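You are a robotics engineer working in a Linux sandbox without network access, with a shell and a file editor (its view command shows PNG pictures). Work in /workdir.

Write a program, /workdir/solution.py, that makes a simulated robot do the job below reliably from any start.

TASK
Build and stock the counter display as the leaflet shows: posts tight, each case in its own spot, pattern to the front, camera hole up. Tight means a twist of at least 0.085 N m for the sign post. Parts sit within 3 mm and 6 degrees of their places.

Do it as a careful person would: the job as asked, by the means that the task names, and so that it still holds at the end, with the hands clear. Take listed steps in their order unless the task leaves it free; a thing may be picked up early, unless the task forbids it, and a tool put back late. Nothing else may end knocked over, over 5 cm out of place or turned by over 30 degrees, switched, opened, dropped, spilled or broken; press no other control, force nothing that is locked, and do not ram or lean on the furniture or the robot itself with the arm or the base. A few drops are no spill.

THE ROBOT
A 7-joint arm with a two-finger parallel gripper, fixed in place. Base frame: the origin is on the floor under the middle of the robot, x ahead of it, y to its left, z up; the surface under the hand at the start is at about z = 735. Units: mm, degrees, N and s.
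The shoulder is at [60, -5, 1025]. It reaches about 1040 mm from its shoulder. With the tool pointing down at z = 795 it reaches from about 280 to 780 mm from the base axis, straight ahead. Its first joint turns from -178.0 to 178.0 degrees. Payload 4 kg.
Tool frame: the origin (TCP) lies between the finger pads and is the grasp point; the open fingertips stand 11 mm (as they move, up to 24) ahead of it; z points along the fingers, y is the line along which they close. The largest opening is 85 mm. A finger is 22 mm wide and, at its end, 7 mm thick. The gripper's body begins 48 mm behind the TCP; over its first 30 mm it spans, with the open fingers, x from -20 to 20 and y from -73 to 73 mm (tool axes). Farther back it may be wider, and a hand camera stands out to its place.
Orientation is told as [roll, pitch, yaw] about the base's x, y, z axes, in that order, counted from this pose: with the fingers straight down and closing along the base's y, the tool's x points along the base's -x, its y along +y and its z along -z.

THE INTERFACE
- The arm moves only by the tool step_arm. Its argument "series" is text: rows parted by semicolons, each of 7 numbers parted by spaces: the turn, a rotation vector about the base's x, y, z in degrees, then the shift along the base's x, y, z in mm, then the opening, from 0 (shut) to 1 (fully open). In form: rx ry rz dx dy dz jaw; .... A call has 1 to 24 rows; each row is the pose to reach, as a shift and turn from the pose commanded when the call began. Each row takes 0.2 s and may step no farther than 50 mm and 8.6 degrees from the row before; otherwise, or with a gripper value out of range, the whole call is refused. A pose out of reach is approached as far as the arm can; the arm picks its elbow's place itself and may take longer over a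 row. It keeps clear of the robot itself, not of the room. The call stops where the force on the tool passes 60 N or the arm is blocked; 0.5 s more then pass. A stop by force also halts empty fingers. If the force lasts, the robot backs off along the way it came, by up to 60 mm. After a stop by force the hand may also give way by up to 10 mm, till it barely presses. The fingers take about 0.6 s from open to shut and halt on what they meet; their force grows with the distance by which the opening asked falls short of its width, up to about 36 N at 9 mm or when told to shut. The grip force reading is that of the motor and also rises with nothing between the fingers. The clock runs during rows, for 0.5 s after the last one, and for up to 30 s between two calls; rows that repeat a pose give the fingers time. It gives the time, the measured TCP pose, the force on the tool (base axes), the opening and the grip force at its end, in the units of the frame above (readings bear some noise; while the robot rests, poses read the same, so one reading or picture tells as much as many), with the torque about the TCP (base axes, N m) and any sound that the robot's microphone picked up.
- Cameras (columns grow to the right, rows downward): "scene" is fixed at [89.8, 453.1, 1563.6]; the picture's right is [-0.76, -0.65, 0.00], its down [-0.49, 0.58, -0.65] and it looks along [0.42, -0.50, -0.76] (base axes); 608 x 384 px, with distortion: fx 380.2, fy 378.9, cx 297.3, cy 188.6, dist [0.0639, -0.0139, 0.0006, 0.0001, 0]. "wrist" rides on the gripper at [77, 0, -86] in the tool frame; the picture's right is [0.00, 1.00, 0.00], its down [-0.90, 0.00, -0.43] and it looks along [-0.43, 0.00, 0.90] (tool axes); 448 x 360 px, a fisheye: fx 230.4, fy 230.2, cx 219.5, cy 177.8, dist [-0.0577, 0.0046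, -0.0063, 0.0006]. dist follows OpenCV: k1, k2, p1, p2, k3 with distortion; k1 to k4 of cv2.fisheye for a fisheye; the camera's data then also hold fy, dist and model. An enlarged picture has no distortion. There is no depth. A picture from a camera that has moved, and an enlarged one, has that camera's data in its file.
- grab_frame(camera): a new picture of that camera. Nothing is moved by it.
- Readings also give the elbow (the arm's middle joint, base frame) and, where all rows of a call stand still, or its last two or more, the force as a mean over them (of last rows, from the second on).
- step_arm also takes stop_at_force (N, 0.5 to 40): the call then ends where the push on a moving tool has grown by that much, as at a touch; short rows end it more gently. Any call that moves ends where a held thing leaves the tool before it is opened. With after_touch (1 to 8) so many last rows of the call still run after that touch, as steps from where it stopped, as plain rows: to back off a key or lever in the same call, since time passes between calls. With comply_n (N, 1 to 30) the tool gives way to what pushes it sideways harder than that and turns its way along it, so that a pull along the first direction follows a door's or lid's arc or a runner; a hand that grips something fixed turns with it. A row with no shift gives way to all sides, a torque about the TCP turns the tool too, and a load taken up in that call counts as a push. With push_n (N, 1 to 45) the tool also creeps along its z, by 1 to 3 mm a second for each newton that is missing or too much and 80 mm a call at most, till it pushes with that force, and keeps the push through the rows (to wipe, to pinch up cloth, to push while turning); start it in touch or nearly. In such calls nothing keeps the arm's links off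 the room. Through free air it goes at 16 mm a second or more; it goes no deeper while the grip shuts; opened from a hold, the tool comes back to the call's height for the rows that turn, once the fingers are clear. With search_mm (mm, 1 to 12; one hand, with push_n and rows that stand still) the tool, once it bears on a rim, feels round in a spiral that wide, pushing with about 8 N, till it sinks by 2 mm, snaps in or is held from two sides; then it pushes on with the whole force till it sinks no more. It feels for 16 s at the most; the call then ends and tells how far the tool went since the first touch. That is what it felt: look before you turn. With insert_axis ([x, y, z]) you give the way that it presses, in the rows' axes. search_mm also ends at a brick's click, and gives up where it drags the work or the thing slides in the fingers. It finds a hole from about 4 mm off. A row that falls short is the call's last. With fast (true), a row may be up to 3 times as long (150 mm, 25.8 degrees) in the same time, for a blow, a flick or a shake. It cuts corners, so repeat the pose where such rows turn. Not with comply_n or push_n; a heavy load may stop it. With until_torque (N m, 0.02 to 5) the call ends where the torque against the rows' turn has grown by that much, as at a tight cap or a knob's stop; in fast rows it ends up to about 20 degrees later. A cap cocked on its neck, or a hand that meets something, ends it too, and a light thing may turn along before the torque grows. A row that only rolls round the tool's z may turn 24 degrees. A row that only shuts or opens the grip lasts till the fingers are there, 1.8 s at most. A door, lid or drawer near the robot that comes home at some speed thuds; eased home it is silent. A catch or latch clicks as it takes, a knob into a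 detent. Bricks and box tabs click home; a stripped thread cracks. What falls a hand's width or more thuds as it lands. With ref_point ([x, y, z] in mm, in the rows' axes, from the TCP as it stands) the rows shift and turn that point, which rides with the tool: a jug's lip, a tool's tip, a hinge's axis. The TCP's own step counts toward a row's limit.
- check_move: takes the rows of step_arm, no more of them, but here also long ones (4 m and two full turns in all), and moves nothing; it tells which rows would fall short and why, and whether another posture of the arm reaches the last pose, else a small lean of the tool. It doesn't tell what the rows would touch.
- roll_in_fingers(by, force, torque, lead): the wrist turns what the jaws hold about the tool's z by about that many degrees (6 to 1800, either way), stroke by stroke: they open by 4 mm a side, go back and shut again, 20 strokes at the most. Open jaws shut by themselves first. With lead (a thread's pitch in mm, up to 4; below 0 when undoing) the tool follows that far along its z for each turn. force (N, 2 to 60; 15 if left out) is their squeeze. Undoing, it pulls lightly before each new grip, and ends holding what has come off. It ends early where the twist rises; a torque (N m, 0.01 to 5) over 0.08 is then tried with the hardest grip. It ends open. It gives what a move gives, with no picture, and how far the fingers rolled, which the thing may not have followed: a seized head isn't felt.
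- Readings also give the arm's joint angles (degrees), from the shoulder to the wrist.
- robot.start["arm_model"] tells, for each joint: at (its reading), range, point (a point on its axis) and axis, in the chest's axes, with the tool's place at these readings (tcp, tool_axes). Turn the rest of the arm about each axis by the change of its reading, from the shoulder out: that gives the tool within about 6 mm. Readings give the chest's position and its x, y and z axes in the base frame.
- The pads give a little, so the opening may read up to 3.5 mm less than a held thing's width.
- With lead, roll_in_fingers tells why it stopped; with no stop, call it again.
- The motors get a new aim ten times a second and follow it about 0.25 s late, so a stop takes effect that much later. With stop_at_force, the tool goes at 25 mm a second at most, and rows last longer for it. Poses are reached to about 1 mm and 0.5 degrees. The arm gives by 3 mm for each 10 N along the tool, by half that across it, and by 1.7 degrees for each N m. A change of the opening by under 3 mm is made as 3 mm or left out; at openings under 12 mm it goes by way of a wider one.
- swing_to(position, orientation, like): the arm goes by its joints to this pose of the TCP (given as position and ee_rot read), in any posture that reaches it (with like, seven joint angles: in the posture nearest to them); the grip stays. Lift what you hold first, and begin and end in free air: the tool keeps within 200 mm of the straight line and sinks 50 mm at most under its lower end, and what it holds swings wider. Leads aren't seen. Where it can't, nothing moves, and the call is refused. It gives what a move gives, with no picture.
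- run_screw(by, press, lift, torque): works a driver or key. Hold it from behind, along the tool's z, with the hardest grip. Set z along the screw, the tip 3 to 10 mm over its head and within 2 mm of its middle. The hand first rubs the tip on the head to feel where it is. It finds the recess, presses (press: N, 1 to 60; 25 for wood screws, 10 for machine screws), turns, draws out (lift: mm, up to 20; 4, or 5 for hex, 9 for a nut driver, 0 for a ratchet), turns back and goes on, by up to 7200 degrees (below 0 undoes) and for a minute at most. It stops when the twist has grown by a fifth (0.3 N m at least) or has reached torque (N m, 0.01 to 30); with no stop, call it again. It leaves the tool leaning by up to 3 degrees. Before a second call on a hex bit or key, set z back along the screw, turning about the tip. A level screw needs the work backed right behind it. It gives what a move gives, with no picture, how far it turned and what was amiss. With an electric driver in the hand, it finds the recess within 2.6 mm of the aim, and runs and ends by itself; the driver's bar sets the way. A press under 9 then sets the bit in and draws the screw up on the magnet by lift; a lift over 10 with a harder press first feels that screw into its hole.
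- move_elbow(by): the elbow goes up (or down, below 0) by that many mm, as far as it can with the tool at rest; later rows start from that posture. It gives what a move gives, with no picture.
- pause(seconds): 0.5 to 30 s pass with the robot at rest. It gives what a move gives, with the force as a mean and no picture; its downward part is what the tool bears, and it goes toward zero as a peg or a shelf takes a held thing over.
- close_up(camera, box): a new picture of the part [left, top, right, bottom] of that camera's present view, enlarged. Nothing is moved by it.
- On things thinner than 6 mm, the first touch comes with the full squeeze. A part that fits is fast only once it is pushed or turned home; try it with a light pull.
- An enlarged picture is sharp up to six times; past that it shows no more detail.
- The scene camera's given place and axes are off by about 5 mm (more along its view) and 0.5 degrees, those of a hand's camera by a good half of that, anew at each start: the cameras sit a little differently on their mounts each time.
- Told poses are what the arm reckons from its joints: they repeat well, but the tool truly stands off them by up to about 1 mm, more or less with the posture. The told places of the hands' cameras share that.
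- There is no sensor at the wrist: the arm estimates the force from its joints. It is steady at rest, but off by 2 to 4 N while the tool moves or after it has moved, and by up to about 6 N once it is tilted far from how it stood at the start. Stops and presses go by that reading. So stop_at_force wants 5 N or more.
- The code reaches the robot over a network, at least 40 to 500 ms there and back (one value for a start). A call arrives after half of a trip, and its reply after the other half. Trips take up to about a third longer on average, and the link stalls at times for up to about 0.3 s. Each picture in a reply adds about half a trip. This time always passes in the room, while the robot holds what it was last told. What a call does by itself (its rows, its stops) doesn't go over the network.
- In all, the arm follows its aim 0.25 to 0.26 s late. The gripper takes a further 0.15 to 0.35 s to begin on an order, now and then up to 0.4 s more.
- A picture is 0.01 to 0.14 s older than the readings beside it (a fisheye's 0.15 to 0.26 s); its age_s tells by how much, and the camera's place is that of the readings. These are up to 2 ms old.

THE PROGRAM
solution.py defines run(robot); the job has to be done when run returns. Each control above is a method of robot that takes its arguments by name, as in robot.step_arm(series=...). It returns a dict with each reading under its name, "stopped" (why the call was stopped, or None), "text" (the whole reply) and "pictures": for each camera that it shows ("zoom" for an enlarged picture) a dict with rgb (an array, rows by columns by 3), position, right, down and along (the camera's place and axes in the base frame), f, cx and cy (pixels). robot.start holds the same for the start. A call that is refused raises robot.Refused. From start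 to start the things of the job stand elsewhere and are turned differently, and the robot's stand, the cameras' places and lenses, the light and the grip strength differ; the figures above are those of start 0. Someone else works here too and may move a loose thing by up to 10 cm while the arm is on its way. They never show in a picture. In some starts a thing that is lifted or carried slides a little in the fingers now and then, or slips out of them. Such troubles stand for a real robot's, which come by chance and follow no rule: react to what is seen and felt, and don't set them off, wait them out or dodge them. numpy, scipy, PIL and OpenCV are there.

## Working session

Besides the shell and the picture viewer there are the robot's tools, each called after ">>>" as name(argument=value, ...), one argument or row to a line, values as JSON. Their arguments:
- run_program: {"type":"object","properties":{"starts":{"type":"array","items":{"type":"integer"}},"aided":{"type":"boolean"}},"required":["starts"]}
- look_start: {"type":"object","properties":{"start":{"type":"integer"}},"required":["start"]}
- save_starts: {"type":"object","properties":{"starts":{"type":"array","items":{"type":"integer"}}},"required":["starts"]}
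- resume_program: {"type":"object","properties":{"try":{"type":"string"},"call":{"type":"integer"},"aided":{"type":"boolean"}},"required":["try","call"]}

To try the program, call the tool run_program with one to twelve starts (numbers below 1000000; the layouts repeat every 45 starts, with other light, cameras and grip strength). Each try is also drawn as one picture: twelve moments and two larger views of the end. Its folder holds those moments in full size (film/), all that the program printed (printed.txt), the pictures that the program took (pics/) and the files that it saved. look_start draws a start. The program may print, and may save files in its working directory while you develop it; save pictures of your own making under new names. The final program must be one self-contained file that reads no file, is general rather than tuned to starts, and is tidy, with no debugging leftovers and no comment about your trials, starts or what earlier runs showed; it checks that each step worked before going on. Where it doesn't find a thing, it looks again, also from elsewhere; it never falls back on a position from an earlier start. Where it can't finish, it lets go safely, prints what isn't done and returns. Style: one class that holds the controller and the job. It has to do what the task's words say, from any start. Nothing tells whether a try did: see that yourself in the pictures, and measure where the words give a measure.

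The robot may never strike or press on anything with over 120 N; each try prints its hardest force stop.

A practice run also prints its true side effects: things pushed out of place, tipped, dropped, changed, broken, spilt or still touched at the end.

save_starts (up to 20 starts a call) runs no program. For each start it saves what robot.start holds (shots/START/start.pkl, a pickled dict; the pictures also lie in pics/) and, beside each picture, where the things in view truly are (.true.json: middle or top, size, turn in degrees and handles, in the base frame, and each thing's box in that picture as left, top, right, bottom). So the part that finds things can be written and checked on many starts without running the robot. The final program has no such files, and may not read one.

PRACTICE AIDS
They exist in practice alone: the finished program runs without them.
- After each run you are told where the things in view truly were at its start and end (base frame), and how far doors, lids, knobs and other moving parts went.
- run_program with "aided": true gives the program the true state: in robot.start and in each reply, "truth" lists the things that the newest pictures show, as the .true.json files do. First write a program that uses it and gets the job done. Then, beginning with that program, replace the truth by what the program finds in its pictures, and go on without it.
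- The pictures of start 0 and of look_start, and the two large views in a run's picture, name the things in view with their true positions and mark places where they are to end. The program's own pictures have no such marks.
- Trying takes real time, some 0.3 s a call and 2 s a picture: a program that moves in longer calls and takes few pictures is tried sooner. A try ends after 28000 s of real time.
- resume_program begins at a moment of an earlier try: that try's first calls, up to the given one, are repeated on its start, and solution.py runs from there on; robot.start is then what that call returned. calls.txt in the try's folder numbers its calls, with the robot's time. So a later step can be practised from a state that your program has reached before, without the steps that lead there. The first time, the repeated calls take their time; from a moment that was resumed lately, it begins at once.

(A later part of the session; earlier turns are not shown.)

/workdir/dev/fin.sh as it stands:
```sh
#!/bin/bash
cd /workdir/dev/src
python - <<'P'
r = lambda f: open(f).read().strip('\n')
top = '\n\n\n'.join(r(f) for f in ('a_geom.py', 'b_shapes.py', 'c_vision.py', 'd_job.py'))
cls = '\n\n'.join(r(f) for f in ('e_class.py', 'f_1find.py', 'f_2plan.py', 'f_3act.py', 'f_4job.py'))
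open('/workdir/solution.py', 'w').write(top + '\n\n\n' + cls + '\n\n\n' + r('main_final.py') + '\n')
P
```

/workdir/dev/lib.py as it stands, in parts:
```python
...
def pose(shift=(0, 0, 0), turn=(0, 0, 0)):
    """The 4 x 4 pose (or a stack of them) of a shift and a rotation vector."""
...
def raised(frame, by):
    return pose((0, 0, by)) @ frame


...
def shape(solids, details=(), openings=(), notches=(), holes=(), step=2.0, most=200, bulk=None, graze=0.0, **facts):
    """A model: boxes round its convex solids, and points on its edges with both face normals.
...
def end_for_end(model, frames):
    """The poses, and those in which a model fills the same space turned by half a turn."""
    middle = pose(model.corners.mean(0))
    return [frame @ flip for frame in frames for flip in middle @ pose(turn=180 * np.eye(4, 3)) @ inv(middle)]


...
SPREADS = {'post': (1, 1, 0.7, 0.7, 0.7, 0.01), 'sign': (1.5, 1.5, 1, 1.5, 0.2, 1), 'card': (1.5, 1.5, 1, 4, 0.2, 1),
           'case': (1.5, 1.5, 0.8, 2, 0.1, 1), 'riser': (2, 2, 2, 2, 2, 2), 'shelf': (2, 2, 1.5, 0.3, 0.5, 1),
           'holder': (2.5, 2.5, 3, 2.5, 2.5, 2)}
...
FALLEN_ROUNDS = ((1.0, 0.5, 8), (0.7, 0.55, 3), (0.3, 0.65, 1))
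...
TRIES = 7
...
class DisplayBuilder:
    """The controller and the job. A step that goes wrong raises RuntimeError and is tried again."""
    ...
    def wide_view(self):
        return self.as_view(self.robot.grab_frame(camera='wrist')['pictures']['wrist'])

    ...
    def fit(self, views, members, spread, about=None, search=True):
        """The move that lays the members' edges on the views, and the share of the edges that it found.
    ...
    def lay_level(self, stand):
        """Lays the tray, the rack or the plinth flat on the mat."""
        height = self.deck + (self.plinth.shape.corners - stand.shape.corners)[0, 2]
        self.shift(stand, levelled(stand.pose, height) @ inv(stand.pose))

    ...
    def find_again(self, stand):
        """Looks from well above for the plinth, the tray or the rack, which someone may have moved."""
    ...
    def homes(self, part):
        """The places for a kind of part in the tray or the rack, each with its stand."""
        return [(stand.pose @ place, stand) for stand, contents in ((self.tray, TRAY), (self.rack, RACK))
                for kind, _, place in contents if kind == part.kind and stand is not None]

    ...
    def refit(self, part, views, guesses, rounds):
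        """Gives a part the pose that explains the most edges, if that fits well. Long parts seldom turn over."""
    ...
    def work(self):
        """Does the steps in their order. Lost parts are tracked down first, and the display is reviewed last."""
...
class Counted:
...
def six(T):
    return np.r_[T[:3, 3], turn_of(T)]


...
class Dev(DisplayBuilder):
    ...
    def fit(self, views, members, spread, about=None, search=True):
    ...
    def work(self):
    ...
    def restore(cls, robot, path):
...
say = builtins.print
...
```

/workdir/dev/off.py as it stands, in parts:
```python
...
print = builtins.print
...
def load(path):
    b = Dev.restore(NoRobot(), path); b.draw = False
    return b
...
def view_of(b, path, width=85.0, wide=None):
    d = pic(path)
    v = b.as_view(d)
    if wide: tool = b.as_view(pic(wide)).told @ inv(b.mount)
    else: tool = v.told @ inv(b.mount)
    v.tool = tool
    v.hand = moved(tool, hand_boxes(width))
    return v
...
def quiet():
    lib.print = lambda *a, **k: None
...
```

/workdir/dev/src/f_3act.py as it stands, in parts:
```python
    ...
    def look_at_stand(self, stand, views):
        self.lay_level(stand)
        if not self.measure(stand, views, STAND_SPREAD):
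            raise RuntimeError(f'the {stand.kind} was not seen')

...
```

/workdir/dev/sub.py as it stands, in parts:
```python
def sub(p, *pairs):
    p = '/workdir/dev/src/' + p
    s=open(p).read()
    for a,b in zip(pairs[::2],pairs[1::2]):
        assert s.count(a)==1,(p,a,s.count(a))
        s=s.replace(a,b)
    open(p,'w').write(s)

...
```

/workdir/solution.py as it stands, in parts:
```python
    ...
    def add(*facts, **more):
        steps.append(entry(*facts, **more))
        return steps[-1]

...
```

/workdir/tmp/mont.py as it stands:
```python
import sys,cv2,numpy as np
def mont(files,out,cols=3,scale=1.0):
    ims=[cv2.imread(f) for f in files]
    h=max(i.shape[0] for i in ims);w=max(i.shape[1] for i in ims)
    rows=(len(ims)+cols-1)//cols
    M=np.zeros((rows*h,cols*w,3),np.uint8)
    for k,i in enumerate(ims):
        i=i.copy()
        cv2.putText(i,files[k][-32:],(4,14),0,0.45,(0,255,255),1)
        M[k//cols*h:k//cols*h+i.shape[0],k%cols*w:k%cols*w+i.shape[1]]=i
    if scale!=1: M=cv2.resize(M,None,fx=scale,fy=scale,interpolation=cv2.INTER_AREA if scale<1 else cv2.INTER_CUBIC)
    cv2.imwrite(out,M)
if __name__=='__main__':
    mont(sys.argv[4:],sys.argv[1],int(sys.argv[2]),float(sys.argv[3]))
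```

```bash
cd /workdir/dev; cat src/d_job.py; cat t75.py; cat off.py
```

```text
# ---------------------------------------------------------------- the job

def handling(depth, entry, shallower=(0,), turns=(0, 180), yaws=(0, 180), offsets=(0,), leans=(0,), cants=(0,),
             shorts=(0.4,), pick_cants=(0,), squeeze=12.0, play=9.0, bias=0.0, dip=0.0, wobble=0.4,
             aside=0.0, sag=18.0, sway=2.0, rise=0.0):
    """How a kind of part may be held and set down.

    depth, shallower: how far the fingertips reach below its top, and how much less will do.
    entry: how far above its seat it meets its pins or slot.
    turns: the ways round in which it fits. yaws, offsets, leans: of the hand on the part.
    cants, shorts: how far it may be tipped, and how far above its seat it may be, when it is let go.
    rise: how much higher it is let go for each degree that it is tipped, so that it does not bind on long pins.
    play: how far short of that it may stop and still be safe in its seat.
    bias: how far behind the middle of its slot it enters best. dip: how far the end under the camera leads.
    wobble: how far it may tip or twist between the pads. aside: how far in front of its seat it is first measured.
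    sag: the room that is kept under it on its way, in case it slides. sway: how far a slide may take it sideways.
    """
    return SimpleNamespace(**locals())


def both_ways(*values):
    return (0, *values, *(-value for value in values))


HANDLING = {
    'post': handling(36, 14, shallower=(0, -70, -130), turns=range(0, 360, 15), yaws=range(0, 360, 30),
                     leans=(*both_ways(6, 12, 18), -45), sway=0.6),
    'riser': handling(20, 7, yaws=(0, 90, 180, 270), leans=(*both_ways(10, 20), -45)),
    'shelf': handling(8.3, 7, shallower=(0, 3), offsets=both_ways(12, 24, 50, 80), leans=both_ways(6),
                      pick_cants=both_ways(3, 6), play=2.0),
    'holder': handling(20, 7, shallower=(0, 7), offsets=both_ways(12, 24), leans=both_ways(7, 14, 22),
                       cants=both_ways(4, 8, 10, 12)),
    'sign': handling(22, 22, turns=(0,), leans=both_ways(8, 16), cants=both_ways(3, 5, 7, 9), rise=1.4, aside=22.0,
                     sag=4.0),
    'case': handling(22, 18, turns=(0,), offsets=(33,), leans=(*both_ways(7), -14, -21, -28, -35),
                     cants=both_ways(2, 3.5, 5, 6), shorts=(1, 5), play=3.5, bias=-0.4, dip=4.5, wobble=2.0,
                     aside=28.0, sag=24.0),
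    'card': handling(16, SLOT_DEPTH, turns=(0,), yaws=(90, 270), offsets=(0, 6.5),
                     leans=both_ways(8, 10, 13, 17, 22, 28, 36, 44), cants=both_ways(3, 6), shorts=(1.5,),
                     squeeze=2.0, sag=8.0),
}


def pinches(*ribs):
    """Holds by the very tips of the fingers on a part that lies flat, each with the width between the pads.

    A rib is given by the place for the lowest corner of the fingers, its width, the side (-1 for the front) that has
    to be up, and the yaw of the hand, which is 90 if it closes along the part's x.
    """
    return [(pose(place, (-90 * side, 0, 0)) @ pose(turn=(yaw + turn) * UP) @ DOWN @ pose(turn=(0, lean, 0))
             @ pose((11 * np.sign(lean), 0, -fingertip(width))), width)
            for place, width, side, yaw in ribs for turn in (0, 180) for lean in (*both_ways(20, 30, 40), 50)]


# A card is pinched by its edges, a case by a side wall or beside its camera hole.
PINCHES = {
    'card': pinches(*(((0, 0, z), 60, side, 90) for side in SIDES for z in (38, 23, 10)),
                    *(((x, 0, 23), 46, side, 0) for side in SIDES for x in (-14, 14))),
    'case': pinches(*(((41.6 * end, -2, z), 2.2, 1, 90) for end in SIDES for z in (88, 45)),
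                    ((29.8, -0.5, 127.2), 25.7, -1, 90)),
}


def cheapest(plans):
    return sorted(plans, key=lambda plan: plan.cost)


def leaflet():
    """The leaflet's steps: kind, colour, seat on the plinth, and the earlier steps whose parts carry it."""
    steps = []

    def entry(kind, colour, place, on=(), yaw=0):
        return SimpleNamespace(kind=kind, colour=colour, seat=pose(place, yaw * UP), on=list(on),
                               part=None, done=kind == 'slot', tries=TRIES, turned=0.0)

    def add(*facts, **more):
        steps.append(entry(*facts, **more))
        return steps[-1]

    deck = RISER_TOP + SHELF_TOP
    posts = [add('post', None, (POST_X * side, POST_ROW, 0)) for side in SIDES]
    risers = [add('riser', 'white', (RISER_X * side, BACK_ROW, 0), yaw=90) for side in SIDES]
    shelf = add('shelf', 'wood', (0, BACK_ROW, RISER_TOP), risers)
    back = [add('holder', 'purple', (x, BACK_ROW, deck), [shelf]) for x in COLUMNS]
    front = [add('holder', 'purple', (x, FRONT_ROW, 0)) for x in COLUMNS]
    add('sign', 'purple', (0, POST_ROW, SHOULDER), posts)
    for holder, colour in zip(back + front, CASE_COLOURS):
        add('case', colour, holder.seat[:3, 3] + HOLDER_FLOOR * UP, [holder])
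    for side, colour in zip(SIDES, ('yellow', 'red')):
        slot = entry('slot', None, (CARD_X * side, CARD_ROW, 0))
        add('card', colour, slot.seat[:3, 3] - SLOT_DEPTH * UP, [slot])
    return steps


CASE_COLOURS = ('teal', 'orange', 'yellow', 'white', 'blue', 'green')
# What the tray holds, on its own pins and in its own slots.
TRAY = [('post', None, pose((-80, 60, 0))), ('post', None, pose((-20, 60, 0))),
        ('sign', 'purple', pose((60, 0, 0), -90 * UP)),
        ('card', 'yellow', pose((-55, -75, -SLOT_DEPTH))), ('card', 'red', pose((-55, -25, -SLOT_DEPTH)))]
# The cases lean a little to the front in their rack.
RACK = [('case', None, pose((0, y, -RACK_DEPTH), (2, 0, 0))) for y in RACK_ROWS]
LOOSE = {'shelf': ('wood', 1), 'riser': ('white', 2), 'holder': ('purple', 6)}
# How far a part may be off from where it is expected: shifts and turns in its own frame.
SPREADS = {'post': (1, 1, 0.7, 0.7, 0.7, 0.01), 'sign': (1.5, 1.5, 1, 1.5, 0.2, 1), 'card': (1.5, 1.5, 1, 4, 0.2, 1),
           'case': (1.5, 1.5, 0.8, 2, 0.1, 1), 'riser': (2, 2, 2, 2, 2, 2), 'shelf': (2, 2, 1.5, 0.3, 0.5, 1),
           'holder': (2.5, 2.5, 3, 2.5, 2.5, 2)}
STAND_SPREAD, SEATED = (1.5, 1.5, 0.5, 0.03, 0.03, 0.5), (1, 1, 0.4, 0.05, 0.05, 0.7)
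# For a fallen part: how widely a round searches, what share of edges fits by chance, and how many poses it keeps.
FALLEN_ROUNDS = ((1.0, 0.5, 8), (0.7, 0.55, 3), (0.3, 0.65, 1))
PATCHES = [*product((300, 0, -300), [-120], [0]), *product((-300, 0, 300), [160], [0])]
FOREGROUND = list(product((-260, 0, 260), (-130, -200), [0]))
# A step that went wrong, and a calculation that had no answer.
TROUBLES = RuntimeError, ValueError
TRIES = 7
LET_GO, DRAG_OPENING, TOUCH_DOWN, THIN = 7.0, 40.0, 4.0, 3.5
PITCH, TIGHT = 1.25, 0.125
NUDGES = [(0, 0), (0, 0), (0, 0.8), (0, -0.8), (1.2, 0), (-1.2, 0), (0, 1.6), (0, -1.6), (2.5, 0), (-2.5, 0)]
PARKING = range(-240, 241, 60), (-140, -180)
# How far a held part may have slid down and swung, the likeliest first.
SLIDES = sorted(product(range(-7, 29, 7), both_ways(3, 6, 10, 14, 18, 22, 26, 30)),
                key=lambda slide: abs(slide[0] - 1) + 2 * abs(slide[1]))
HARD = 150.0
STEADY = 100.0
SURVEY_LEVEL = 1100.0
LOOK_LEANS = [(0, 0)] + [lean for by in (15, -15, 30, -30) for lean in ((by, 0), (0, by))]
GOOD_FIT, FAIR_FIT, SURE_FIT, CLEAR_FIT = 0.6, 0.68, 0.76, 0.82


from off import *
quiet()
run='063_start113'
fs = sorted(glob.glob(f'/workdir/runs/{run}/pics/*.png'), key=lambda f:int(os.path.basename(f).split('_')[0]))
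looks = [int(l.split()[0]) for l in open(f'/workdir/runs/{run}/calls.txt') if ('close_up' in l or 'grab_frame' in l) and int(l.split()[0]) > 996]
P = dict(zip(looks, fs))
b = load(sorted(glob.glob(f'/workdir/runs/{run}/st/*.pkl'), key=lambda f:int(os.path.basename(f)[:-4]))[1])
card = b.steps[18].part; b.held = None
views = [view_of(b, P[c]) for c in (1037, 1034)]
start = pose((156.14, 624.87, 749.49), (-22.57, 9.36, -44.38))
ims=[]
for t in (0, -3, -6, 3):
    card.pose = start @ pose((0,0,20)) @ pose(turn=(t,0,0)) @ pose((0,0,-20))
    ch, sh = b.fit(views, [card], (2,2,2,4,1,2), about=card.pose @ pose((0,0,30)))
    print(t, '%.2f' % sh, six(inv(b.rack.pose) @ ch @ card.pose))
    if t == 0: ims += [cv2.resize(draw(b, v, [card], ch), (420,420)) for v in views]
v = view_of(b, P[1052], 60.0)
card.pose = pose((303.32, 347.86, 777.08), (-0.07, 0.13, -44.16)); b.held = card
ims.append(cv2.resize(draw(b, v, [card]), (420,420)))
pads = v.tool @ pose((fingertip(60) - 8) * UP); known = card.pose
for sw in (-6,-3,0,3,6):
  for dz in (-3,0,3):
    card.pose = raised(pads @ pose(turn=(0, sw, 0)) @ inv(pads) @ known, dz)
    ch, sh = b.fit([v], [card], (2,.3,3.5,1,1.7,.4), pads)
    print(sw, dz, '%.2f' % sh, coordinates(inv(ch @ card.pose) @ v.tool, 0))
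cv2.imwrite('/workdir/tmp/m.png', np.hstack(ims))
import sys, json, glob, pickle, os
sys.path.insert(0, '/workdir/dev')
import lib
from lib import *
import builtins
print = builtins.print
lib.print = builtins.print
class NoRobot:
    n = 0
def load(path):
    b = Dev.restore(NoRobot(), path); b.draw = False
    return b
def pic(path):
    d = json.load(open(path.replace('.png', '.json')))
    d['rgb'] = cv2.imread(path)[:, :, ::-1]
    return d
def view_of(b, path, width=85.0, wide=None):
    d = pic(path)
    v = b.as_view(d)
    if wide: tool = b.as_view(pic(wide)).told @ inv(b.mount)
    else: tool = v.told @ inv(b.mount)
    v.tool = tool
    v.hand = moved(tool, hand_boxes(width))
    return v
def draw(b, v, members, change=np.eye(4), scale=2):
    im = cv2.resize(np.clip(v.image, 0, 255).astype(np.uint8)[:, :, ::-1], None, fx=scale, fy=scale, interpolation=cv2.INTER_CUBIC)
    P, T, _, _ = b.outline(v, members, change)
    if len(P) < 3: return im
    off, _, trust, gates = nearest_edges(v, P, T, 0.5, None)
    for u, ok in zip(project(v, P), (trust > 0) & (np.abs(off) < 0.8 * gates)):
        cv2.circle(im, tuple(int(round(((a + .5) * scale - .5) * 16)) for a in u), 14, (0, 255, 0) if ok else (0, 0, 255), -1, cv2.LINE_AA, 4)
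    return im
def pic_of(run, call):
    d = '/workdir/runs/' + run
    looks = [int(l.split()[0]) for l in open(d + '/calls.txt') if 'close_up' in l or 'grab_frame' in l]
    files = sorted((f for f in glob.glob(d + '/pics/*.png') if not os.path.basename(f).startswith('000')), key=lambda f: int(os.path.basename(f).split('_')[0]))
    return files[looks.index(call)]
def quiet():
    lib.print = lambda *a, **k: None
def load_fit(path):
    """-> builder, views, members, record"""
    d = pickle.load(open(path, 'rb')); run = path.split('/')[-3]
    b = DisplayBuilder.__new__(DisplayBuilder); b.keep_out = d['keep_out']
    members = [b.new_part(p['kind'], p['colour'], p['pose']) for p in d['members']]
    b.parts = [b.new_part(p['kind'], p['colour'], p['pose']) for p in d['parts']] + members
    views = []
    for v in d['views']:
        v = SimpleNamespace(**v, maps={})
        v.image = cv2.GaussianBlur(np.asarray(cv2.imread(pic_of(run, v.call))[:, :, ::-1], np.float32) / d.get('cast', np.float32(1)), (0, 0), 0.7); views.append(v)
    return b, views, members, d
def last_state(run, upto=1e9):
    fs = [f for f in glob.glob(f'/workdir/runs/{run}/st/*.pkl') if int(os.path.basename(f)[:-4]) <= upto]
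    return load(max(fs, key=lambda f: int(os.path.basename(f)[:-4])))
```

```bash
cd /workdir/dev; grep -n "0.85" p15a.py p16*.py src_bak15/f_3act.py; grep -n "RACK_DEPTH\|RACK_ROWS" src/a_geom.py src/b_shapes.py; grep -n "rack" src/b_shapes.py; cat p16d.py
```

```text
p16d.py:48:''', "if part.pose[2, 2] < 0.9 and part.kind != 'post' and not replanned:", "if part.pose[2, 2] < 0.85 and part.kind != 'post' and not replanned:",
src/b_shapes.py:121:RACK_ROWS, RACK_DEPTH = range(-125, 126, 50), 15.0
src/b_shapes.py:134:    'rack': shape([block(54, 145, -21, 0)], [], [oblong(43.5, 6.2, 0, (0, y)) for y in RACK_ROWS],
134:    'rack': shape([block(54, 145, -21, 0)], [], [oblong(43.5, 6.2, 0, (0, y)) for y in RACK_ROWS],
from sub import *
cut('f_2plan.py', '    def pinching_grips(', '    def best_grip(', '''    def pinching_grips(self, step, part):
        """Ways to stand up a part that lies flat, or else to lay it where there is room for that."""
        top, plans = AXES[1] * np.sign(part.pose[2, 1]), []
        for hold, width in PINCHES[part.kind]:
            if hold[:3, 2] @ top < 0:
                (tool,), (cost,) = self.reaching(part, hold[None], width)
                plans.append(SimpleNamespace(cost=HARD + cost, tool=tool, hold=inv(part.pose) @ tool, width=width,
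                                             slack=3.0, parks=True, deeper=TOUCH_DOWN))
        seated = self.new_part(part.kind, part.colour, self.seat(step))
        fitting = [(plan.hold, plan.width) for plan in cheapest(self.direct_grips(step, seated))[:4]]
        raising = [plan for plan in plans if plan.hold[2, 2] < -0.3]
        for plan in raising:
            yield SimpleNamespace(**vars(plan), rest=partial(self.best_parking, part, UP, plan.hold, plan.width, fitting))
        raising.sort(key=lambda plan: self.best_parking(part, UP, plan.hold, plan.width)[0])
        for plan in plans:
            plan.cost += 60 + 40 * part.parked + angle(plan.hold[:3, 2], -top) / 2
            plan.rest = partial(self.best_parking, part, top, plan.hold, plan.width,
                                [(other.hold, other.width) for other in raising[:4]])
        yield from cheapest(plans)[:4]

''')
sub('f_2plan.py',
'''            yield SimpleNamespace(**vars(plan), rest=partial(self.best_parking, part, UP, plan.hold, plan.width, fitting))
''', '''            rest = partial(self.best_parking, part, UP, plan.hold, plan.width, fitting)
            yield SimpleNamespace(**vars(plan), rest=rest)
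''',
"self.pinching_grips(part) if flat", "self.pinching_grips(step, part) if flat",
"for plan in sorted(plans, key=lambda plan: plan.cost) if best.cost > HARD else ():", "for plan in cheapest(plans) if best.cost > HARD else ():",
"if part.kind in RACKED and top[2] == 1:", "if part.kind in PINCHES and top[2] == 1:",
"else (-20, 20)", "else (-23, 23)")
sub('d_job.py', "RACKED = 'case', 'card'\n", "",
'''    'sign': pinches(*(((POST_X * end, 4 * side, 22), 14, side, 90) for side in SIDES for end in SIDES),
                    *(((x, -4 * side, 25), 50, side, 0) for side in SIDES for x in (-30, 0, 30))),
''', '',
"# A card is pinched by its edges, the sign by a socket or its edges, a case by a wall or beside its camera hole.",
"# A card is pinched by its edges, a case by a side wall or beside its camera hole.",
'''def leaflet():''', '''def cheapest(plans):
    return sorted(plans, key=lambda plan: plan.cost)


def leaflet():''')
sub('f_3act.py', '''                self.park()
                if part.kind in PINCHES:
                    part.lost = True
                    self.find_lost(part)
''', '''                self.park()
''', "if part.pose[2, 2] < 0.9 and part.kind != 'post' and not replanned:", "if part.pose[2, 2] < 0.85 and part.kind != 'post' and not replanned:",
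'''        in_rack = part.kind in RACKED and place[2, 2] > 0.8
        for nudge in NUDGES:
            if in_rack:
                place = self.best_parking(part, UP, inv(self.grip), self.width)[1]
''', '''        for nudge in NUDGES:
''', '''            if in_rack:
                slot = inv(self.rack.pose) @ place
                if not self.measure(self.rack, [self.wide_view()], STAND_SPREAD):
                    self.find_again(self.rack)
                place = self.rack.pose @ slot
''', '''            place = self.spare_place = self.follow_rack(place) if part.kind in PINCHES else place
''', "(20 if part.kind in PINCHES else 28)", "(28 if part.kind in (*LOOSE, 'post') else 20)",
'''    def find_grip(self, views):''', '''    def follow_rack(self, place):
        """Brings a place up to date if it is in a slot of the rack, which may have been moved."""
        slot = inv(self.rack.pose) @ place
        if (np.abs(slot[:3, 3] + RACK_DEPTH * UP) < (*self.rack.shape.face[:2], 5)).all():
            if not self.measure(self.rack, [self.wide_view()], STAND_SPREAD):
                self.find_again(self.rack)
        return self.rack.pose @ slot

    def find_grip(self, views):''')
sub('f_1find.py', "if found and part.kind == 'card' and abs(part.pose[2, 1]) > 0.5:", "if found and part.kind == 'card':",
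'''        """Tells the ends of a lying card apart. It is printed on both faces, but blank at its foot."""
''', '''        """Tells the ends of a card apart. It is printed on both faces, but blank at its foot, on which it stands."""
''', '''        card.pose = min(poses, key=lambda place: sum(
''', '''        card.pose = min(poses, key=lambda place: (place[2, 2] < 0.75) * (1 + sum(
''', "for view in views))\n", "for view in views)))\n")
```

```bash
cd /workdir/dev; cat > t76.py <<'E'
from off import *
import time
quiet()
run='063_start113'
fs = sorted(glob.glob(f'/workdir/runs/{run}/pics/*.png'), key=lambda f:int(os.path.basename(f).split('_')[0]))
looks = [int(l.split()[0]) for l in open(f'/workdir/runs/{run}/calls.txt') if ('close_up' in l or 'grab_frame' in l) and int(l.split()[0]) > 996]
P = dict(zip(looks, fs))
b = load(sorted(glob.glob(f'/workdir/runs/{run}/st/*.pkl'), key=lambda f:int(os.path.basename(f)[:-4]))[1])
card = b.steps[18].part; b.held = None
b.lay_level(b.rack)
views = [view_of(b, P[c]) for c in (1037, 1034)]
start = pose((156.14, 624.87, 749.49), (-22.57, 9.36, -44.38))
print(six(inv(b.rack.pose) @ start), card.shape.face)
for dz in (0, -2.5):
  for t in (0, -3, -6, -9, 3):
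    card.pose = g = raised(start, dz) @ pose(turn=(t,0,0))
    t0=time.time()
    ok = b.refit(card, views, end_for_end(card.shape, [card.pose]), FALLEN_ROUNDS[1:])
    a = six(inv(b.rack.pose) @ card.pose)
    ch, sh = b.fit(views, [card], SPREADS['card'])
    print(dz, t, ok, a, '%.2f' % sh, six(inv(b.rack.pose) @ ch @ card.pose), '%.1f' % (time.time()-t0))
    card.pose = g
    ch, sh = b.fit(views, [card], SPREADS['card'])
    print('     plain', '%.2f' % sh, six(inv(b.rack.pose) @ ch @ card.pose))
E
python t76.py
```

```text
[ -1.9   72.1  -11.89 -23.82  -0.01   0.05] (30, 1.5, 46)
0 0 True [ -2.1   69.35 -14.21 -30.12  -0.48  -0.29] 0.95 [ -2.11  69.29 -14.23 -30.24  -0.48  -0.29] 0.9
     plain 0.78 [ -2.16  72.05 -12.81 -24.49   0.01   0.07]
0 -3 True [ -2.11  69.33 -14.23 -30.16  -0.46  -0.28] 0.95 [ -2.11  69.29 -14.25 -30.25  -0.46  -0.27] 0.9
     plain 0.78 [ -2.17  71.75 -12.9  -25.06   0.     0.06]
0 -6 True [ -2.11  69.33 -14.24 -30.18  -0.46  -0.27] 0.95 [ -2.11  69.29 -14.25 -30.25  -0.46  -0.27] 0.9
     plain 0.80 [ -2.18  71.44 -12.98 -25.63  -0.01   0.05]
0 -9 True [ -2.12  69.31 -14.25 -30.22  -0.45  -0.27] 0.95 [ -2.11  69.28 -14.25 -30.28  -0.45  -0.27] 0.9
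     plain 0.82 [ -2.2   71.11 -13.01 -26.24  -0.03   0.05]
0 3 True [ -2.1   69.36 -14.2  -30.08  -0.49  -0.29] 0.95 [ -2.1   69.3  -14.23 -30.22  -0.48  -0.29] 0.9
     plain 0.78 [ -2.14  72.36 -12.69 -23.9    0.02   0.08]
-2.5 0 True [ -2.12  69.32 -14.25 -30.2   -0.44  -0.26] 0.95 [ -2.12  69.28 -14.25 -30.27  -0.44  -0.26] 0.9
     plain 0.88 [ -2.35  71.58 -14.37 -26.26  -0.05   0.04]
-2.5 -3 True [ -2.13  69.3  -14.27 -30.25  -0.42  -0.25] 0.96 [ -2.13  69.28 -14.26 -30.28  -0.43  -0.25] 0.9
     plain 0.90 [ -2.33  71.14 -14.35 -27.01  -0.06   0.03]
-2.5 -6 True [ -2.13  69.29 -14.28 -30.27  -0.42  -0.24] 0.96 [ -2.13  69.28 -14.27 -30.29  -0.42  -0.25] 0.9
     plain 0.93 [ -2.3   70.66 -14.38 -27.88  -0.06   0.03]
-2.5 -9 True [ -2.14  69.28 -14.29 -30.31  -0.41  -0.24] 0.96 [ -2.13  69.27 -14.27 -30.31  -0.41  -0.24] 0.9
     plain 0.94 [ -2.28  70.24 -14.4  -28.65  -0.06   0.03]
-2.5 3 True [ -2.11  69.33 -14.24 -30.17  -0.46  -0.27] 0.95 [ -2.11  69.29 -14.25 -30.25  -0.46  -0.27] 0.9
     plain 0.85 [ -2.36  71.94 -14.38 -25.64  -0.04   0.05]
```

```bash
cd /workdir/dev; cat > p17a.py <<'E'
from sub import *
sub('f_3act.py', "if part.pose[2, 2] < 0.85 and part.kind != 'post' and not replanned:", "if part.pose[2, 2] < 0.95 and part.kind != 'post' and not replanned:",
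'''                self.find_again(self.rack)
        return self.rack.pose @ slot
''', '''                self.find_again(self.rack)
            self.lay_level(self.rack)
        return self.rack.pose @ slot
''')
E
python p17a.py; cat > src/main_flat.py <<'E'


def run(robot):
    b = Dev.restore(Counted(robot, 996), '/workdir/runs/057_start113/st/1174.pkl')
    b.reading = robot.start; b.opening = 85.0; b.draw = False
    step = b.steps[18]; step.done = False; step.tries = TRIES
    step.part.lost = True; step.part.carrier = None; step.part.pose = b.homes(step.part)[0][0]
    b.look_at_stand(b.plinth, [b.wide_view()])
    b.review = lambda: b.__dict__.update(upset=False, reviewed=True)
    def save():
        r = b.__dict__.pop('review'), b.__dict__.pop('save'); b.save(); b.review, b.save = r
    b.save = save
    try:
        DisplayBuilder.work(b)
    except Exception as e:
        say('crashed at call', b.robot.n, repr(e)); print(traceback.format_exc())
    b.save()
    say('not done:', [k for k, s in enumerate(b.steps) if not s.done or s.part.lost], 'calls', b.robot.n)
E
./mk.sh main_flat.py
```

```text
(no output)
```

>>> resume_program(
  try="056_start113",
  call=996,
)

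```text
start 113: the program ran to its end; ended at 2539 s after 77 calls; force stops 0; side effects: none; picture: runs/064_start113/film.png
truly, at the start (base frame, mm): display plinth middle [403.0, 339.0, 756.0], turned -45.0 degrees; white riser middle [437.0, 58.0, 774.0], turned 156.0 degrees; white riser middle [514.0, -23.0, 774.0], turned -158.0 degrees; display shelf middle [293.0, 230.0, 749.0], turned -45.0 degrees; header sign middle [661.0, 95.0, 782.0], turned 45.0 degrees; yellow price card middle [527.0, 124.0, 770.0], turned -45.0 degrees; red offer card middle [562.0, 159.0, 770.0], turned -45.0 degrees; purple case holder middle [113.0, 389.0, 754.0], turned -45.0 degrees; teal wave phone case middle [122.0, 589.0, 822.0], turned -45.0 degrees; purple case holder middle [148.0, 424.0, 754.0], turned -45.0 degrees; orange dotted phone case middle [16.0, 483.0, 822.0], turned -45.0 degrees; purple case holder middle [184.0, 460.0, 754.0], turned -45.0 degrees; yellow star phone case middle [158.0, 624.0, 822.0], turned -45.0 degrees; purple case holder middle [219.0, 495.0, 754.0], turned -45.0 degrees; white heart phone case middle [51.0, 518.0, 822.0], turned -45.0 degrees; purple case holder middle [384.0, 635.0, 748.0], turned 113.0 degrees
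truly, at the end (base frame, mm): display plinth middle [403.0, 341.0, 756.0], turned -45.0 degrees; white riser middle [317.0, 467.0, 792.0], turned -45.0 degrees; display shelf middle [423.0, 361.0, 827.0], turned 135.0 degrees; header sign middle [453.0, 392.0, 1019.0], turned 135.0 degrees; yellow price card middle [302.0, 346.0, 772.0], turned -45.0 degrees; red offer card middle [409.0, 239.0, 772.0], turned -45.0 degrees; purple case holder middle [311.0, 390.0, 772.0], turned 135.0 degrees; teal wave phone case middle [352.0, 431.0, 912.0], turned -45.0 degrees; purple case holder middle [494.0, 290.0, 842.0], turned -45.0 degrees; orange dotted phone case middle [423.0, 361.0, 912.0], turned -45.0 degrees; purple case holder middle [453.0, 249.0, 772.0], turned -46.0 degrees; yellow star phone case middle [493.0, 289.0, 912.0], turned -45.0 degrees; purple case holder middle [382.0, 320.0, 772.0], turned 135.0 degrees; white heart phone case middle [312.0, 390.0, 842.0], turned -45.0 degrees; purple case holder middle [423.0, 361.0, 842.0], turned -45.0 degrees; blue flower phone case middle [382.0, 319.0, 842.0], turned -45.0 degrees
18 card [1003] found [ 191. -138.  -17.] up [-0.   -0.94  0.35]
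18 card [1008] cost 172 parks [1026] caught 14 [1067] search>-0ok
not done: [] calls 1073
```

View /workdir/runs/064_start113/film.png

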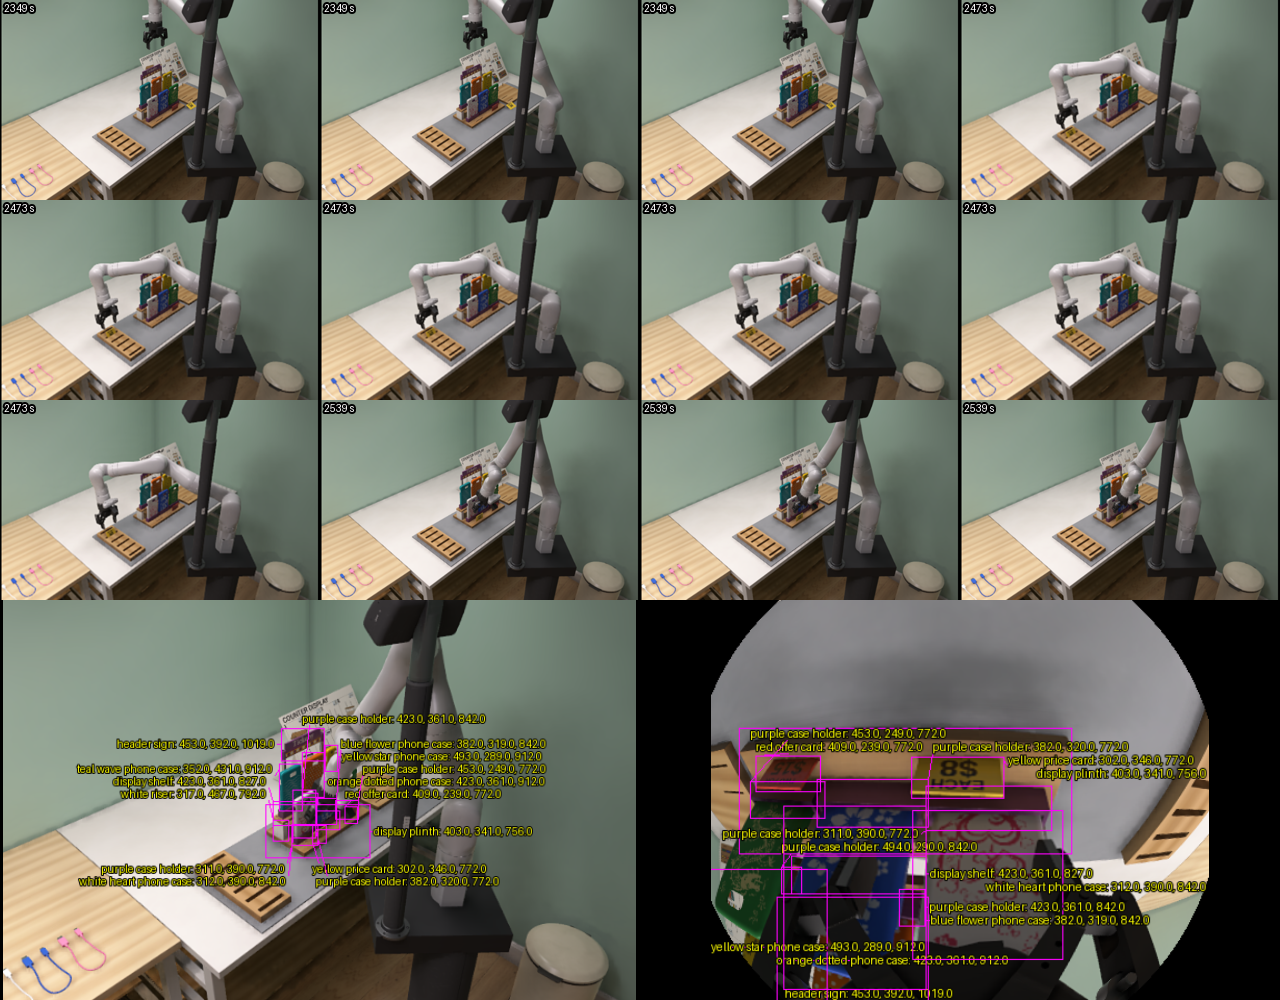

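```bash
cd /workdir/dev; cp -r src src_bak17; ./fin.sh; cd ..; awk 'length > 120' solution.py | wc -l; wc -l solution.py; python -m pyflakes solution.py 2>&1 | head; python - <<'E'
import re,ast
s=open('/workdir/solution.py').read()
t=ast.parse(s)
names=set()
for n in ast.walk(t):
    if isinstance(n,(ast.FunctionDef,)): names.add(n.name)
for n in t.body:
    if isinstance(n,ast.Assign):
        for x in ast.walk(n.targets[0]):
            if isinstance(x,ast.Name): names.add(x.id)
    if isinstance(n,(ast.Import,ast.ImportFrom)):
        for a in n.names: names.add(a.asname or a.name)
print([k for k in names if len(re.findall(r'\b'+re.escape(k)+r'\b',s))<2])
E
diff dev/solution_v055.py solution.py | wc -l
```

```text
0
1993 solution.py
python3.13: No module named pyflakes
['__init__']
228
```

```bash
cd /workdir; grep -n -i "sign" dev/src/b_shapes.py; ls shots | head -50 | tr '\n' ' '; python - <<'E'
import json,glob
for d in sorted(glob.glob('/workdir/shots/*'), key=lambda d:int(d.split('/')[-1]))[:45]:
    T={}
    for f in glob.glob(d+'/**/*.true.json', recursive=True):
        j=json.load(open(f))
        for t in (j if isinstance(j,list) else j.get('things',j)):
            if isinstance(t,dict): T[t.get('name')]=t
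    g=lambda n:(T[n].get('turn') if n in T else None)
    print(d.split('/')[-1], [(n, [v for k,v in T[n].items() if 'turn' in k or 'yaw' in k]) for n in T if n and any(w in n for w in ('sign','plinth','yellow price'))])
E
```

```text
48:    return np.array([(x, -2, low), (x, 5.7, low), (x, 5.7, high), (x, -2, high)])[::int(np.sign(x))]
148:    'sign': shape(
0 1 10 11 12 13 14 15 16 17 18 19 2 3 4 5 6 7 8 9 0 [('display plinth', [-90.0]), ('header sign', [0.0]), ('yellow price card', [-90.0])]
1 [('display plinth', [-45.0]), ('header sign', [45.0]), ('yellow price card', [-45.0])]
2 [('display plinth', [-45.0]), ('header sign', [45.0]), ('yellow price card', [-45.0])]
3 [('display plinth', [-90.0]), ('header sign', [0.0]), ('yellow price card', [-90.0])]
4 [('display plinth', [-33.0]), ('header sign', [45.0]), ('yellow price card', [-45.0])]
5 [('display plinth', [-45.0]), ('header sign', [45.0]), ('yellow price card', [-45.0])]
6 [('display plinth', [-45.0]), ('header sign', [45.0]), ('yellow price card', [-45.0])]
7 [('display plinth', [-90.0]), ('header sign', [0.0]), ('yellow price card', [-90.0])]
8 [('display plinth', [-45.0]), ('header sign', [45.0]), ('yellow price card', [-45.0])]
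9 [('display plinth', [-90.0]), ('header sign', [0.0]), ('yellow price card', [-90.0])]
10 [('display plinth', [-45.0]), ('header sign', [45.0]), ('yellow price card', [-45.0])]
11 [('display plinth', [-90.0]), ('header sign', [0.0]), ('yellow price card', [-90.0])]
12 [('display plinth', [-45.0]), ('header sign', [45.0]), ('yellow price card', [-45.0])]
13 [('display plinth', [-90.0]), ('header sign', [0.0]), ('yellow price card', [-90.0])]
14 [('display plinth', [-45.0]), ('header sign', [45.0]), ('yellow price card', [-45.0])]
15 [('display plinth', [-90.0]), ('header sign', [0.0]), ('yellow price card', [-90.0])]
16 [('display plinth', [-45.0]), ('header sign', [45.0]), ('yellow price card', [-45.0])]
17 [('display plinth', [-90.0]), ('header sign', [0.0]), ('yellow price card', [-90.0])]
18 [('display plinth', [-45.0]), ('header sign', [45.0]), ('yellow price card', [-45.0])]
19 [('display plinth', [-45.0]), ('header sign', [45.0]), ('yellow price card', [-45.0])]
```

```bash
cd /workdir; ls runs/056_start110 runs/056_start110/film; cat runs/056_start110/printed.txt; ls runs/056_start110/pics | wc -l
```

```text
runs/056_start110:
calls.txt
film
film.png
pics
printed.txt
solution.py

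runs/056_start110/film:
00_0s.png
01_47s.png
02_90s.png
03_138s.png
04_315s.png
05_542s.png
06_830s.png
07_1143s.png
08_1483s.png
09_1732s.png
10_2027s.png
11_2348s.png
shelf: the part did not go in
The display is built and stocked.
556
```

```bash
cd /workdir; sed -n 112,164p dev/src/b_shapes.py; cat shots/0/pics/*scene*.true.json | python -c "
import json,sys
j=json.load(sys.stdin)
for t in (j if isinstance(j,list) else j['things']):
    if 'sign' in t['name'] or 'plinth' in t['name'] or 'leaflet' in t['name']: print(t)
"; grep -rn -i "both faces\|two-sided\|sign.*180" dev/*.py dev/src/*.py | cut -c1-200 | head
```

```text
    """The poses, and those in which a model fills the same space turned by half a turn."""
    middle = pose(model.corners.mean(0))
    return [frame @ flip for frame in frames for flip in middle @ pose(turn=180 * np.eye(4, 3)) @ inv(middle)]


SIDES = (-1, 1)
COLUMNS = (-100.4, 0.0, 100.4)
HOLDER_PINS = [x + 28 * side for x in COLUMNS for side in SIDES]
FRONT_ROW, BACK_ROW, POST_ROW, CARD_ROW = -30.0, 28.0, 71.0, -68.0
RACK_ROWS, RACK_DEPTH = range(-125, 126, 50), 15.0
RISER_X, POST_X, CARD_X, CORNER = 150.4, 85.0, 75.0, 12.0
RISER_TOP, SHELF_TOP, HOLDER_FLOOR, SHOULDER, SLOT_DEPTH = 60.0, 10.0, 8.0, 235.0, 10.0

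SHAPES = {
    'plinth': shape(
        [block(160, 85, -18, 0)],
        [pin(x, FRONT_ROW, 0) for x in HOLDER_PINS]
        + [pin(RISER_X * i, BACK_ROW + 13 * j, 0) for i, j in product(SIDES, SIDES)]
        + [rod((POST_X * i, POST_ROW), (3, 0), (3, 13), (2.3, 14)) for i in SIDES],
        [oblong(30.7, 2, 0, (CARD_X * i, CARD_ROW)) for i in SIDES], step=3.0, face=(160, 85, 0)),
    'slot': shape([block(30.7, 2, -SLOT_DEPTH, 0)], step=1.5),
    'tray': shape([block(100, 100, -16, 0)], step=3.0, face=(100, 100, 0)),
    'rack': shape([block(54, 145, -21, 0)], [], [oblong(43.5, 6.2, 0, (0, y)) for y in RACK_ROWS],
                  step=3.0, face=(54, 145, 0)),
    'post': shape(
        [rod((0, 0), (6.9, 16), (6.9, SHOULDER)), rod((0, 0), (3, SHOULDER), (3, SHOULDER + 19), (1.2, SHOULDER + 22))],
        [], [ring(8.8, 16)], step=0.8, most=30, face=(7, 7, SHOULDER), bulk=block(9, 9, 0, 16)),
    'riser': shape([block(23, 9, 0, RISER_TOP)], [pin(13 * i, 0, RISER_TOP) for i in SIDES],
                   [socket(13 * i, 0) for i in SIDES], step=1.5, face=(23, 9, RISER_TOP)),
    'shelf': shape(
        [block(160, 22.75, 0, SHELF_TOP)], [pin(x, 0, SHELF_TOP) for x in HOLDER_PINS],
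        [rim for i, j in product(SIDES, SIDES)
         for rim in (ring(3.6, SHELF_TOP, (RISER_X * i, 13 * j)), socket(RISER_X * i, 13 * j))],
        face=(160, 23, SHELF_TOP)),
    'holder': shape([block(47.3, 11.9, 0, 26)], [], [oblong(43.8, 6.65, 26), socket(-28, 0), socket(28, 0)],
                    face=(47.3, 12, 26)),
    'sign': shape(
        [block(77.5, 2.5, 0, 50)] + [rod((POST_X * i, 0), (7.5, 0), (7.5, 30)) for i in SIDES], [],
        [ring(4, 30, (POST_X * i, 0)) for i in SIDES], face=(77.5, 2.5, 50)),
    'case': shape(
        [np.vstack([rounded(42.7, 0, 149, CORNER, y, inset)
                    for y, inset in ((5.7, 0), (-1.2, 0), (-3, 0.35), (-4.4, 1.3), (-5.35, 2.8), (-5.7, 4.5))])],
        [], [ring(3, 149, (-9.4, 0))], [notch(-42.7, 108.5, 127), notch(42.7, 98.5, 125)],
        [rounded(12.7, 120, 134.5, 3.5, -4.8) + (4.3, 0, 0)], graze=GRAZE, face=(42.7, 5.7, 149)),
    'card': shape([block(30, 1.5, 0, 46)], step=1.5, face=(30, 1.5, 46)),
}

# Bounds of log(red / green) and log(blue / green) in a picture without a colour cast.
TINTS = {'wood': (0.05, 0.45, -0.73, -0.09), 'purple': (0.08, 1.2, 0.08, 1.2), 'white': (-0.1, 0.1, -0.12, 0.12),
         'orange': (0.44, 1.6, -3.0, -0.17), 'yellow': (-0.1, 0.35, -3.0, -0.66), 'red': (0.52, 2.5, -0.42, 0.15),
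         'green': (-3.0, -0.3, -2.0, -0.2), 'teal': (-3.0, -0.3, -0.18, 0.24), 'blue': (-3.0, 0.08, 0.3, 3.0),
         None: (-9.0, 9.0, -9.0, 9.0)}

{'name': 'display plinth', 'centre': [475.0, -95.0, 756.0], 'size': [320.0, 170.0, 30.0], 'yaw': -90.0, 'tilt': 0, 'foot_top_z': [741.0, 771.0], 'box': [258, 151, 378, 254]}
{'name': 'header sign', 'centre': [485.0, -450.0, 782.0], 'size': [185.0, 15.0, 50.0], 'yaw': 0.0, 'tilt': 0, 'foot_top_z': [757.0, 807.0], 'box': [361, 107, 414, 143]}
dev/lib.py:1297:        """Tells the ends of a card apart. It is printed on both faces, but blank at its foot, on which it stands."""
dev/p16a.py:31:        """Tells the ends of a lying card apart. It is printed on both faces, but blank at its foot."""
dev/p16d.py:71:'''        """Tells the ends of a lying card apart. It is printed on both faces, but blank at its foot."""
dev/p16d.py:72:''', '''        """Tells the ends of a card apart. It is printed on both faces, but blank at its foot, on which it stands."""
dev/src/f_1find.py:254:        """Tells the ends of a card apart. It is printed on both faces, but blank at its foot, on which it stands."""
```

```bash
cd /workdir; cat dev/mont.py; grep -n "close_up\|grab_frame\|roll_in" runs/056_start110/calls.txt | wc -l; python - <<'E'
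import glob,os,cv2,numpy as np,json
d='/workdir/runs/056_start110'
fs = sorted(glob.glob(d+'/pics/*.png'), key=lambda f:int(os.path.basename(f).split('_')[0]))
out=[]
for f in fs:
    j=json.load(open(f.replace('.png','.json')))
    out.append((f,j['position'][2]))
# pictures with lots of purple
sel=[]
for f,z in out:
    im=cv2.imread(f).astype(float)
    p=((im[...,0]>1.25*im[...,1])&(im[...,2]>1.15*im[...,1])&(im.sum(2)>90)).mean()
    sel.append((os.path.basename(f),round(z),round(p,2)))
print([s for s in sel if s[1]>1050 and s[2]>0.03][:60])
E
```

```text
import sys, glob
from PIL import Image, ImageDraw
def mont(run, calls, out, cols=5, size=320):
    ims=[]
    for c in calls:
        fs=glob.glob(f'/workdir/runs/{run}/pics/{c:03d}_*.png') or glob.glob(f'/workdir/runs/{run}/pics/{c}_*.png')
        if fs: ims.append((c,Image.open(sorted(fs)[-1]).convert('RGB')))
    rows=(len(ims)+cols-1)//cols
    o=Image.new('RGB',(cols*size,rows*size))
    for i,(c,im) in enumerate(ims):
        im.thumbnail((size,size)); ImageDraw.Draw(im).text((3,3),str(c),fill=(255,0,0)); o.paste(im,((i%cols)*size,(i//cols)*size))
    o.save(out)
if __name__=='__main__':
    mont(sys.argv[1],[int(a) for a in sys.argv[2].split(',')],'/workdir/tmp/m.png',int(sys.argv[3]) if len(sys.argv)>3 else 5,int(sys.argv[4]) if len(sys.argv)>4 else 300)
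280
[('010_zoom.png', 1113, np.float64(0.05)), ('024_zoom.png', 1069, np.float64(0.05)), ('039_zoom.png', 1230, np.float64(0.04)), ('062_zoom.png', 1112, np.float64(0.04)), ('066_zoom.png', 1086, np.float64(0.04)), ('085_zoom.png', 1115, np.float64(0.1)), ('125_zoom.png', 1114, np.float64(0.04)), ('406_wrist.png', 1054, np.float64(0.04)), ('407_zoom.png', 1054, np.float64(0.09)), ('616_zoom.png', 1170, np.float64(0.06)), ('617_zoom.png', 1170, np.float64(0.17)), ('618_wrist.png', 1170, np.float64(0.04)), ('619_zoom.png', 1170, np.float64(0.13)), ('621_zoom.png', 1158, np.float64(0.08)), ('622_zoom.png', 1158, np.float64(0.15)), ('623_wrist.png', 1158, np.float64(0.04)), ('633_zoom.png', 1178, np.float64(0.06)), ('648_zoom.png', 1121, np.float64(0.04)), ('649_zoom.png', 1121, np.float64(0.23)), ('653_zoom.png', 1090, np.float64(0.14)), ('663_zoom.png', 1115, np.float64(0.08)), ('684_zoom.png', 1130, np.float64(0.09)), ('685_zoom.png', 1130, np.float64(0.28)), ('686_wrist.png', 1130, np.float64(0.04)), ('688_zoom.png', 1097, np.float64(0.05)), ('689_zoom.png', 1097, np.float64(0.15)), ('690_wrist.png', 1097, np.float64(0.05)), ('703_zoom.png', 1149, np.float64(0.14)), ('719_zoom.png', 1132, np.float64(0.1)), ('739_zoom.png', 1120, np.float64(0.2)), ('743_zoom.png', 1090, np.float64(0.09)), ('755_zoom.png', 1115, np.float64(0.06)), ('790_zoom.png', 1065, np.float64(0.04)), ('815_zoom.png', 1051, np.float64(0.18)), ('845_zoom.png', 1061, np.float64(0.06)), ('976_zoom.png', 1112, np.float64(0.04)), ('982_zoom.png', 1182, np.float64(0.04)), ('985_zoom.png', 1182, np.float64(0.08)), ('996_zoom.png', 1132, np.float64(0.07)), ('999_zoom.png', 1182, np.float64(0.04))]
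```

```bash
cd /workdir; python dev/mont.py 056_start110 62,66,85,125,616,621,633,648,649,685,689,703,739,982,985 5 280
```

```text
(no output)
```

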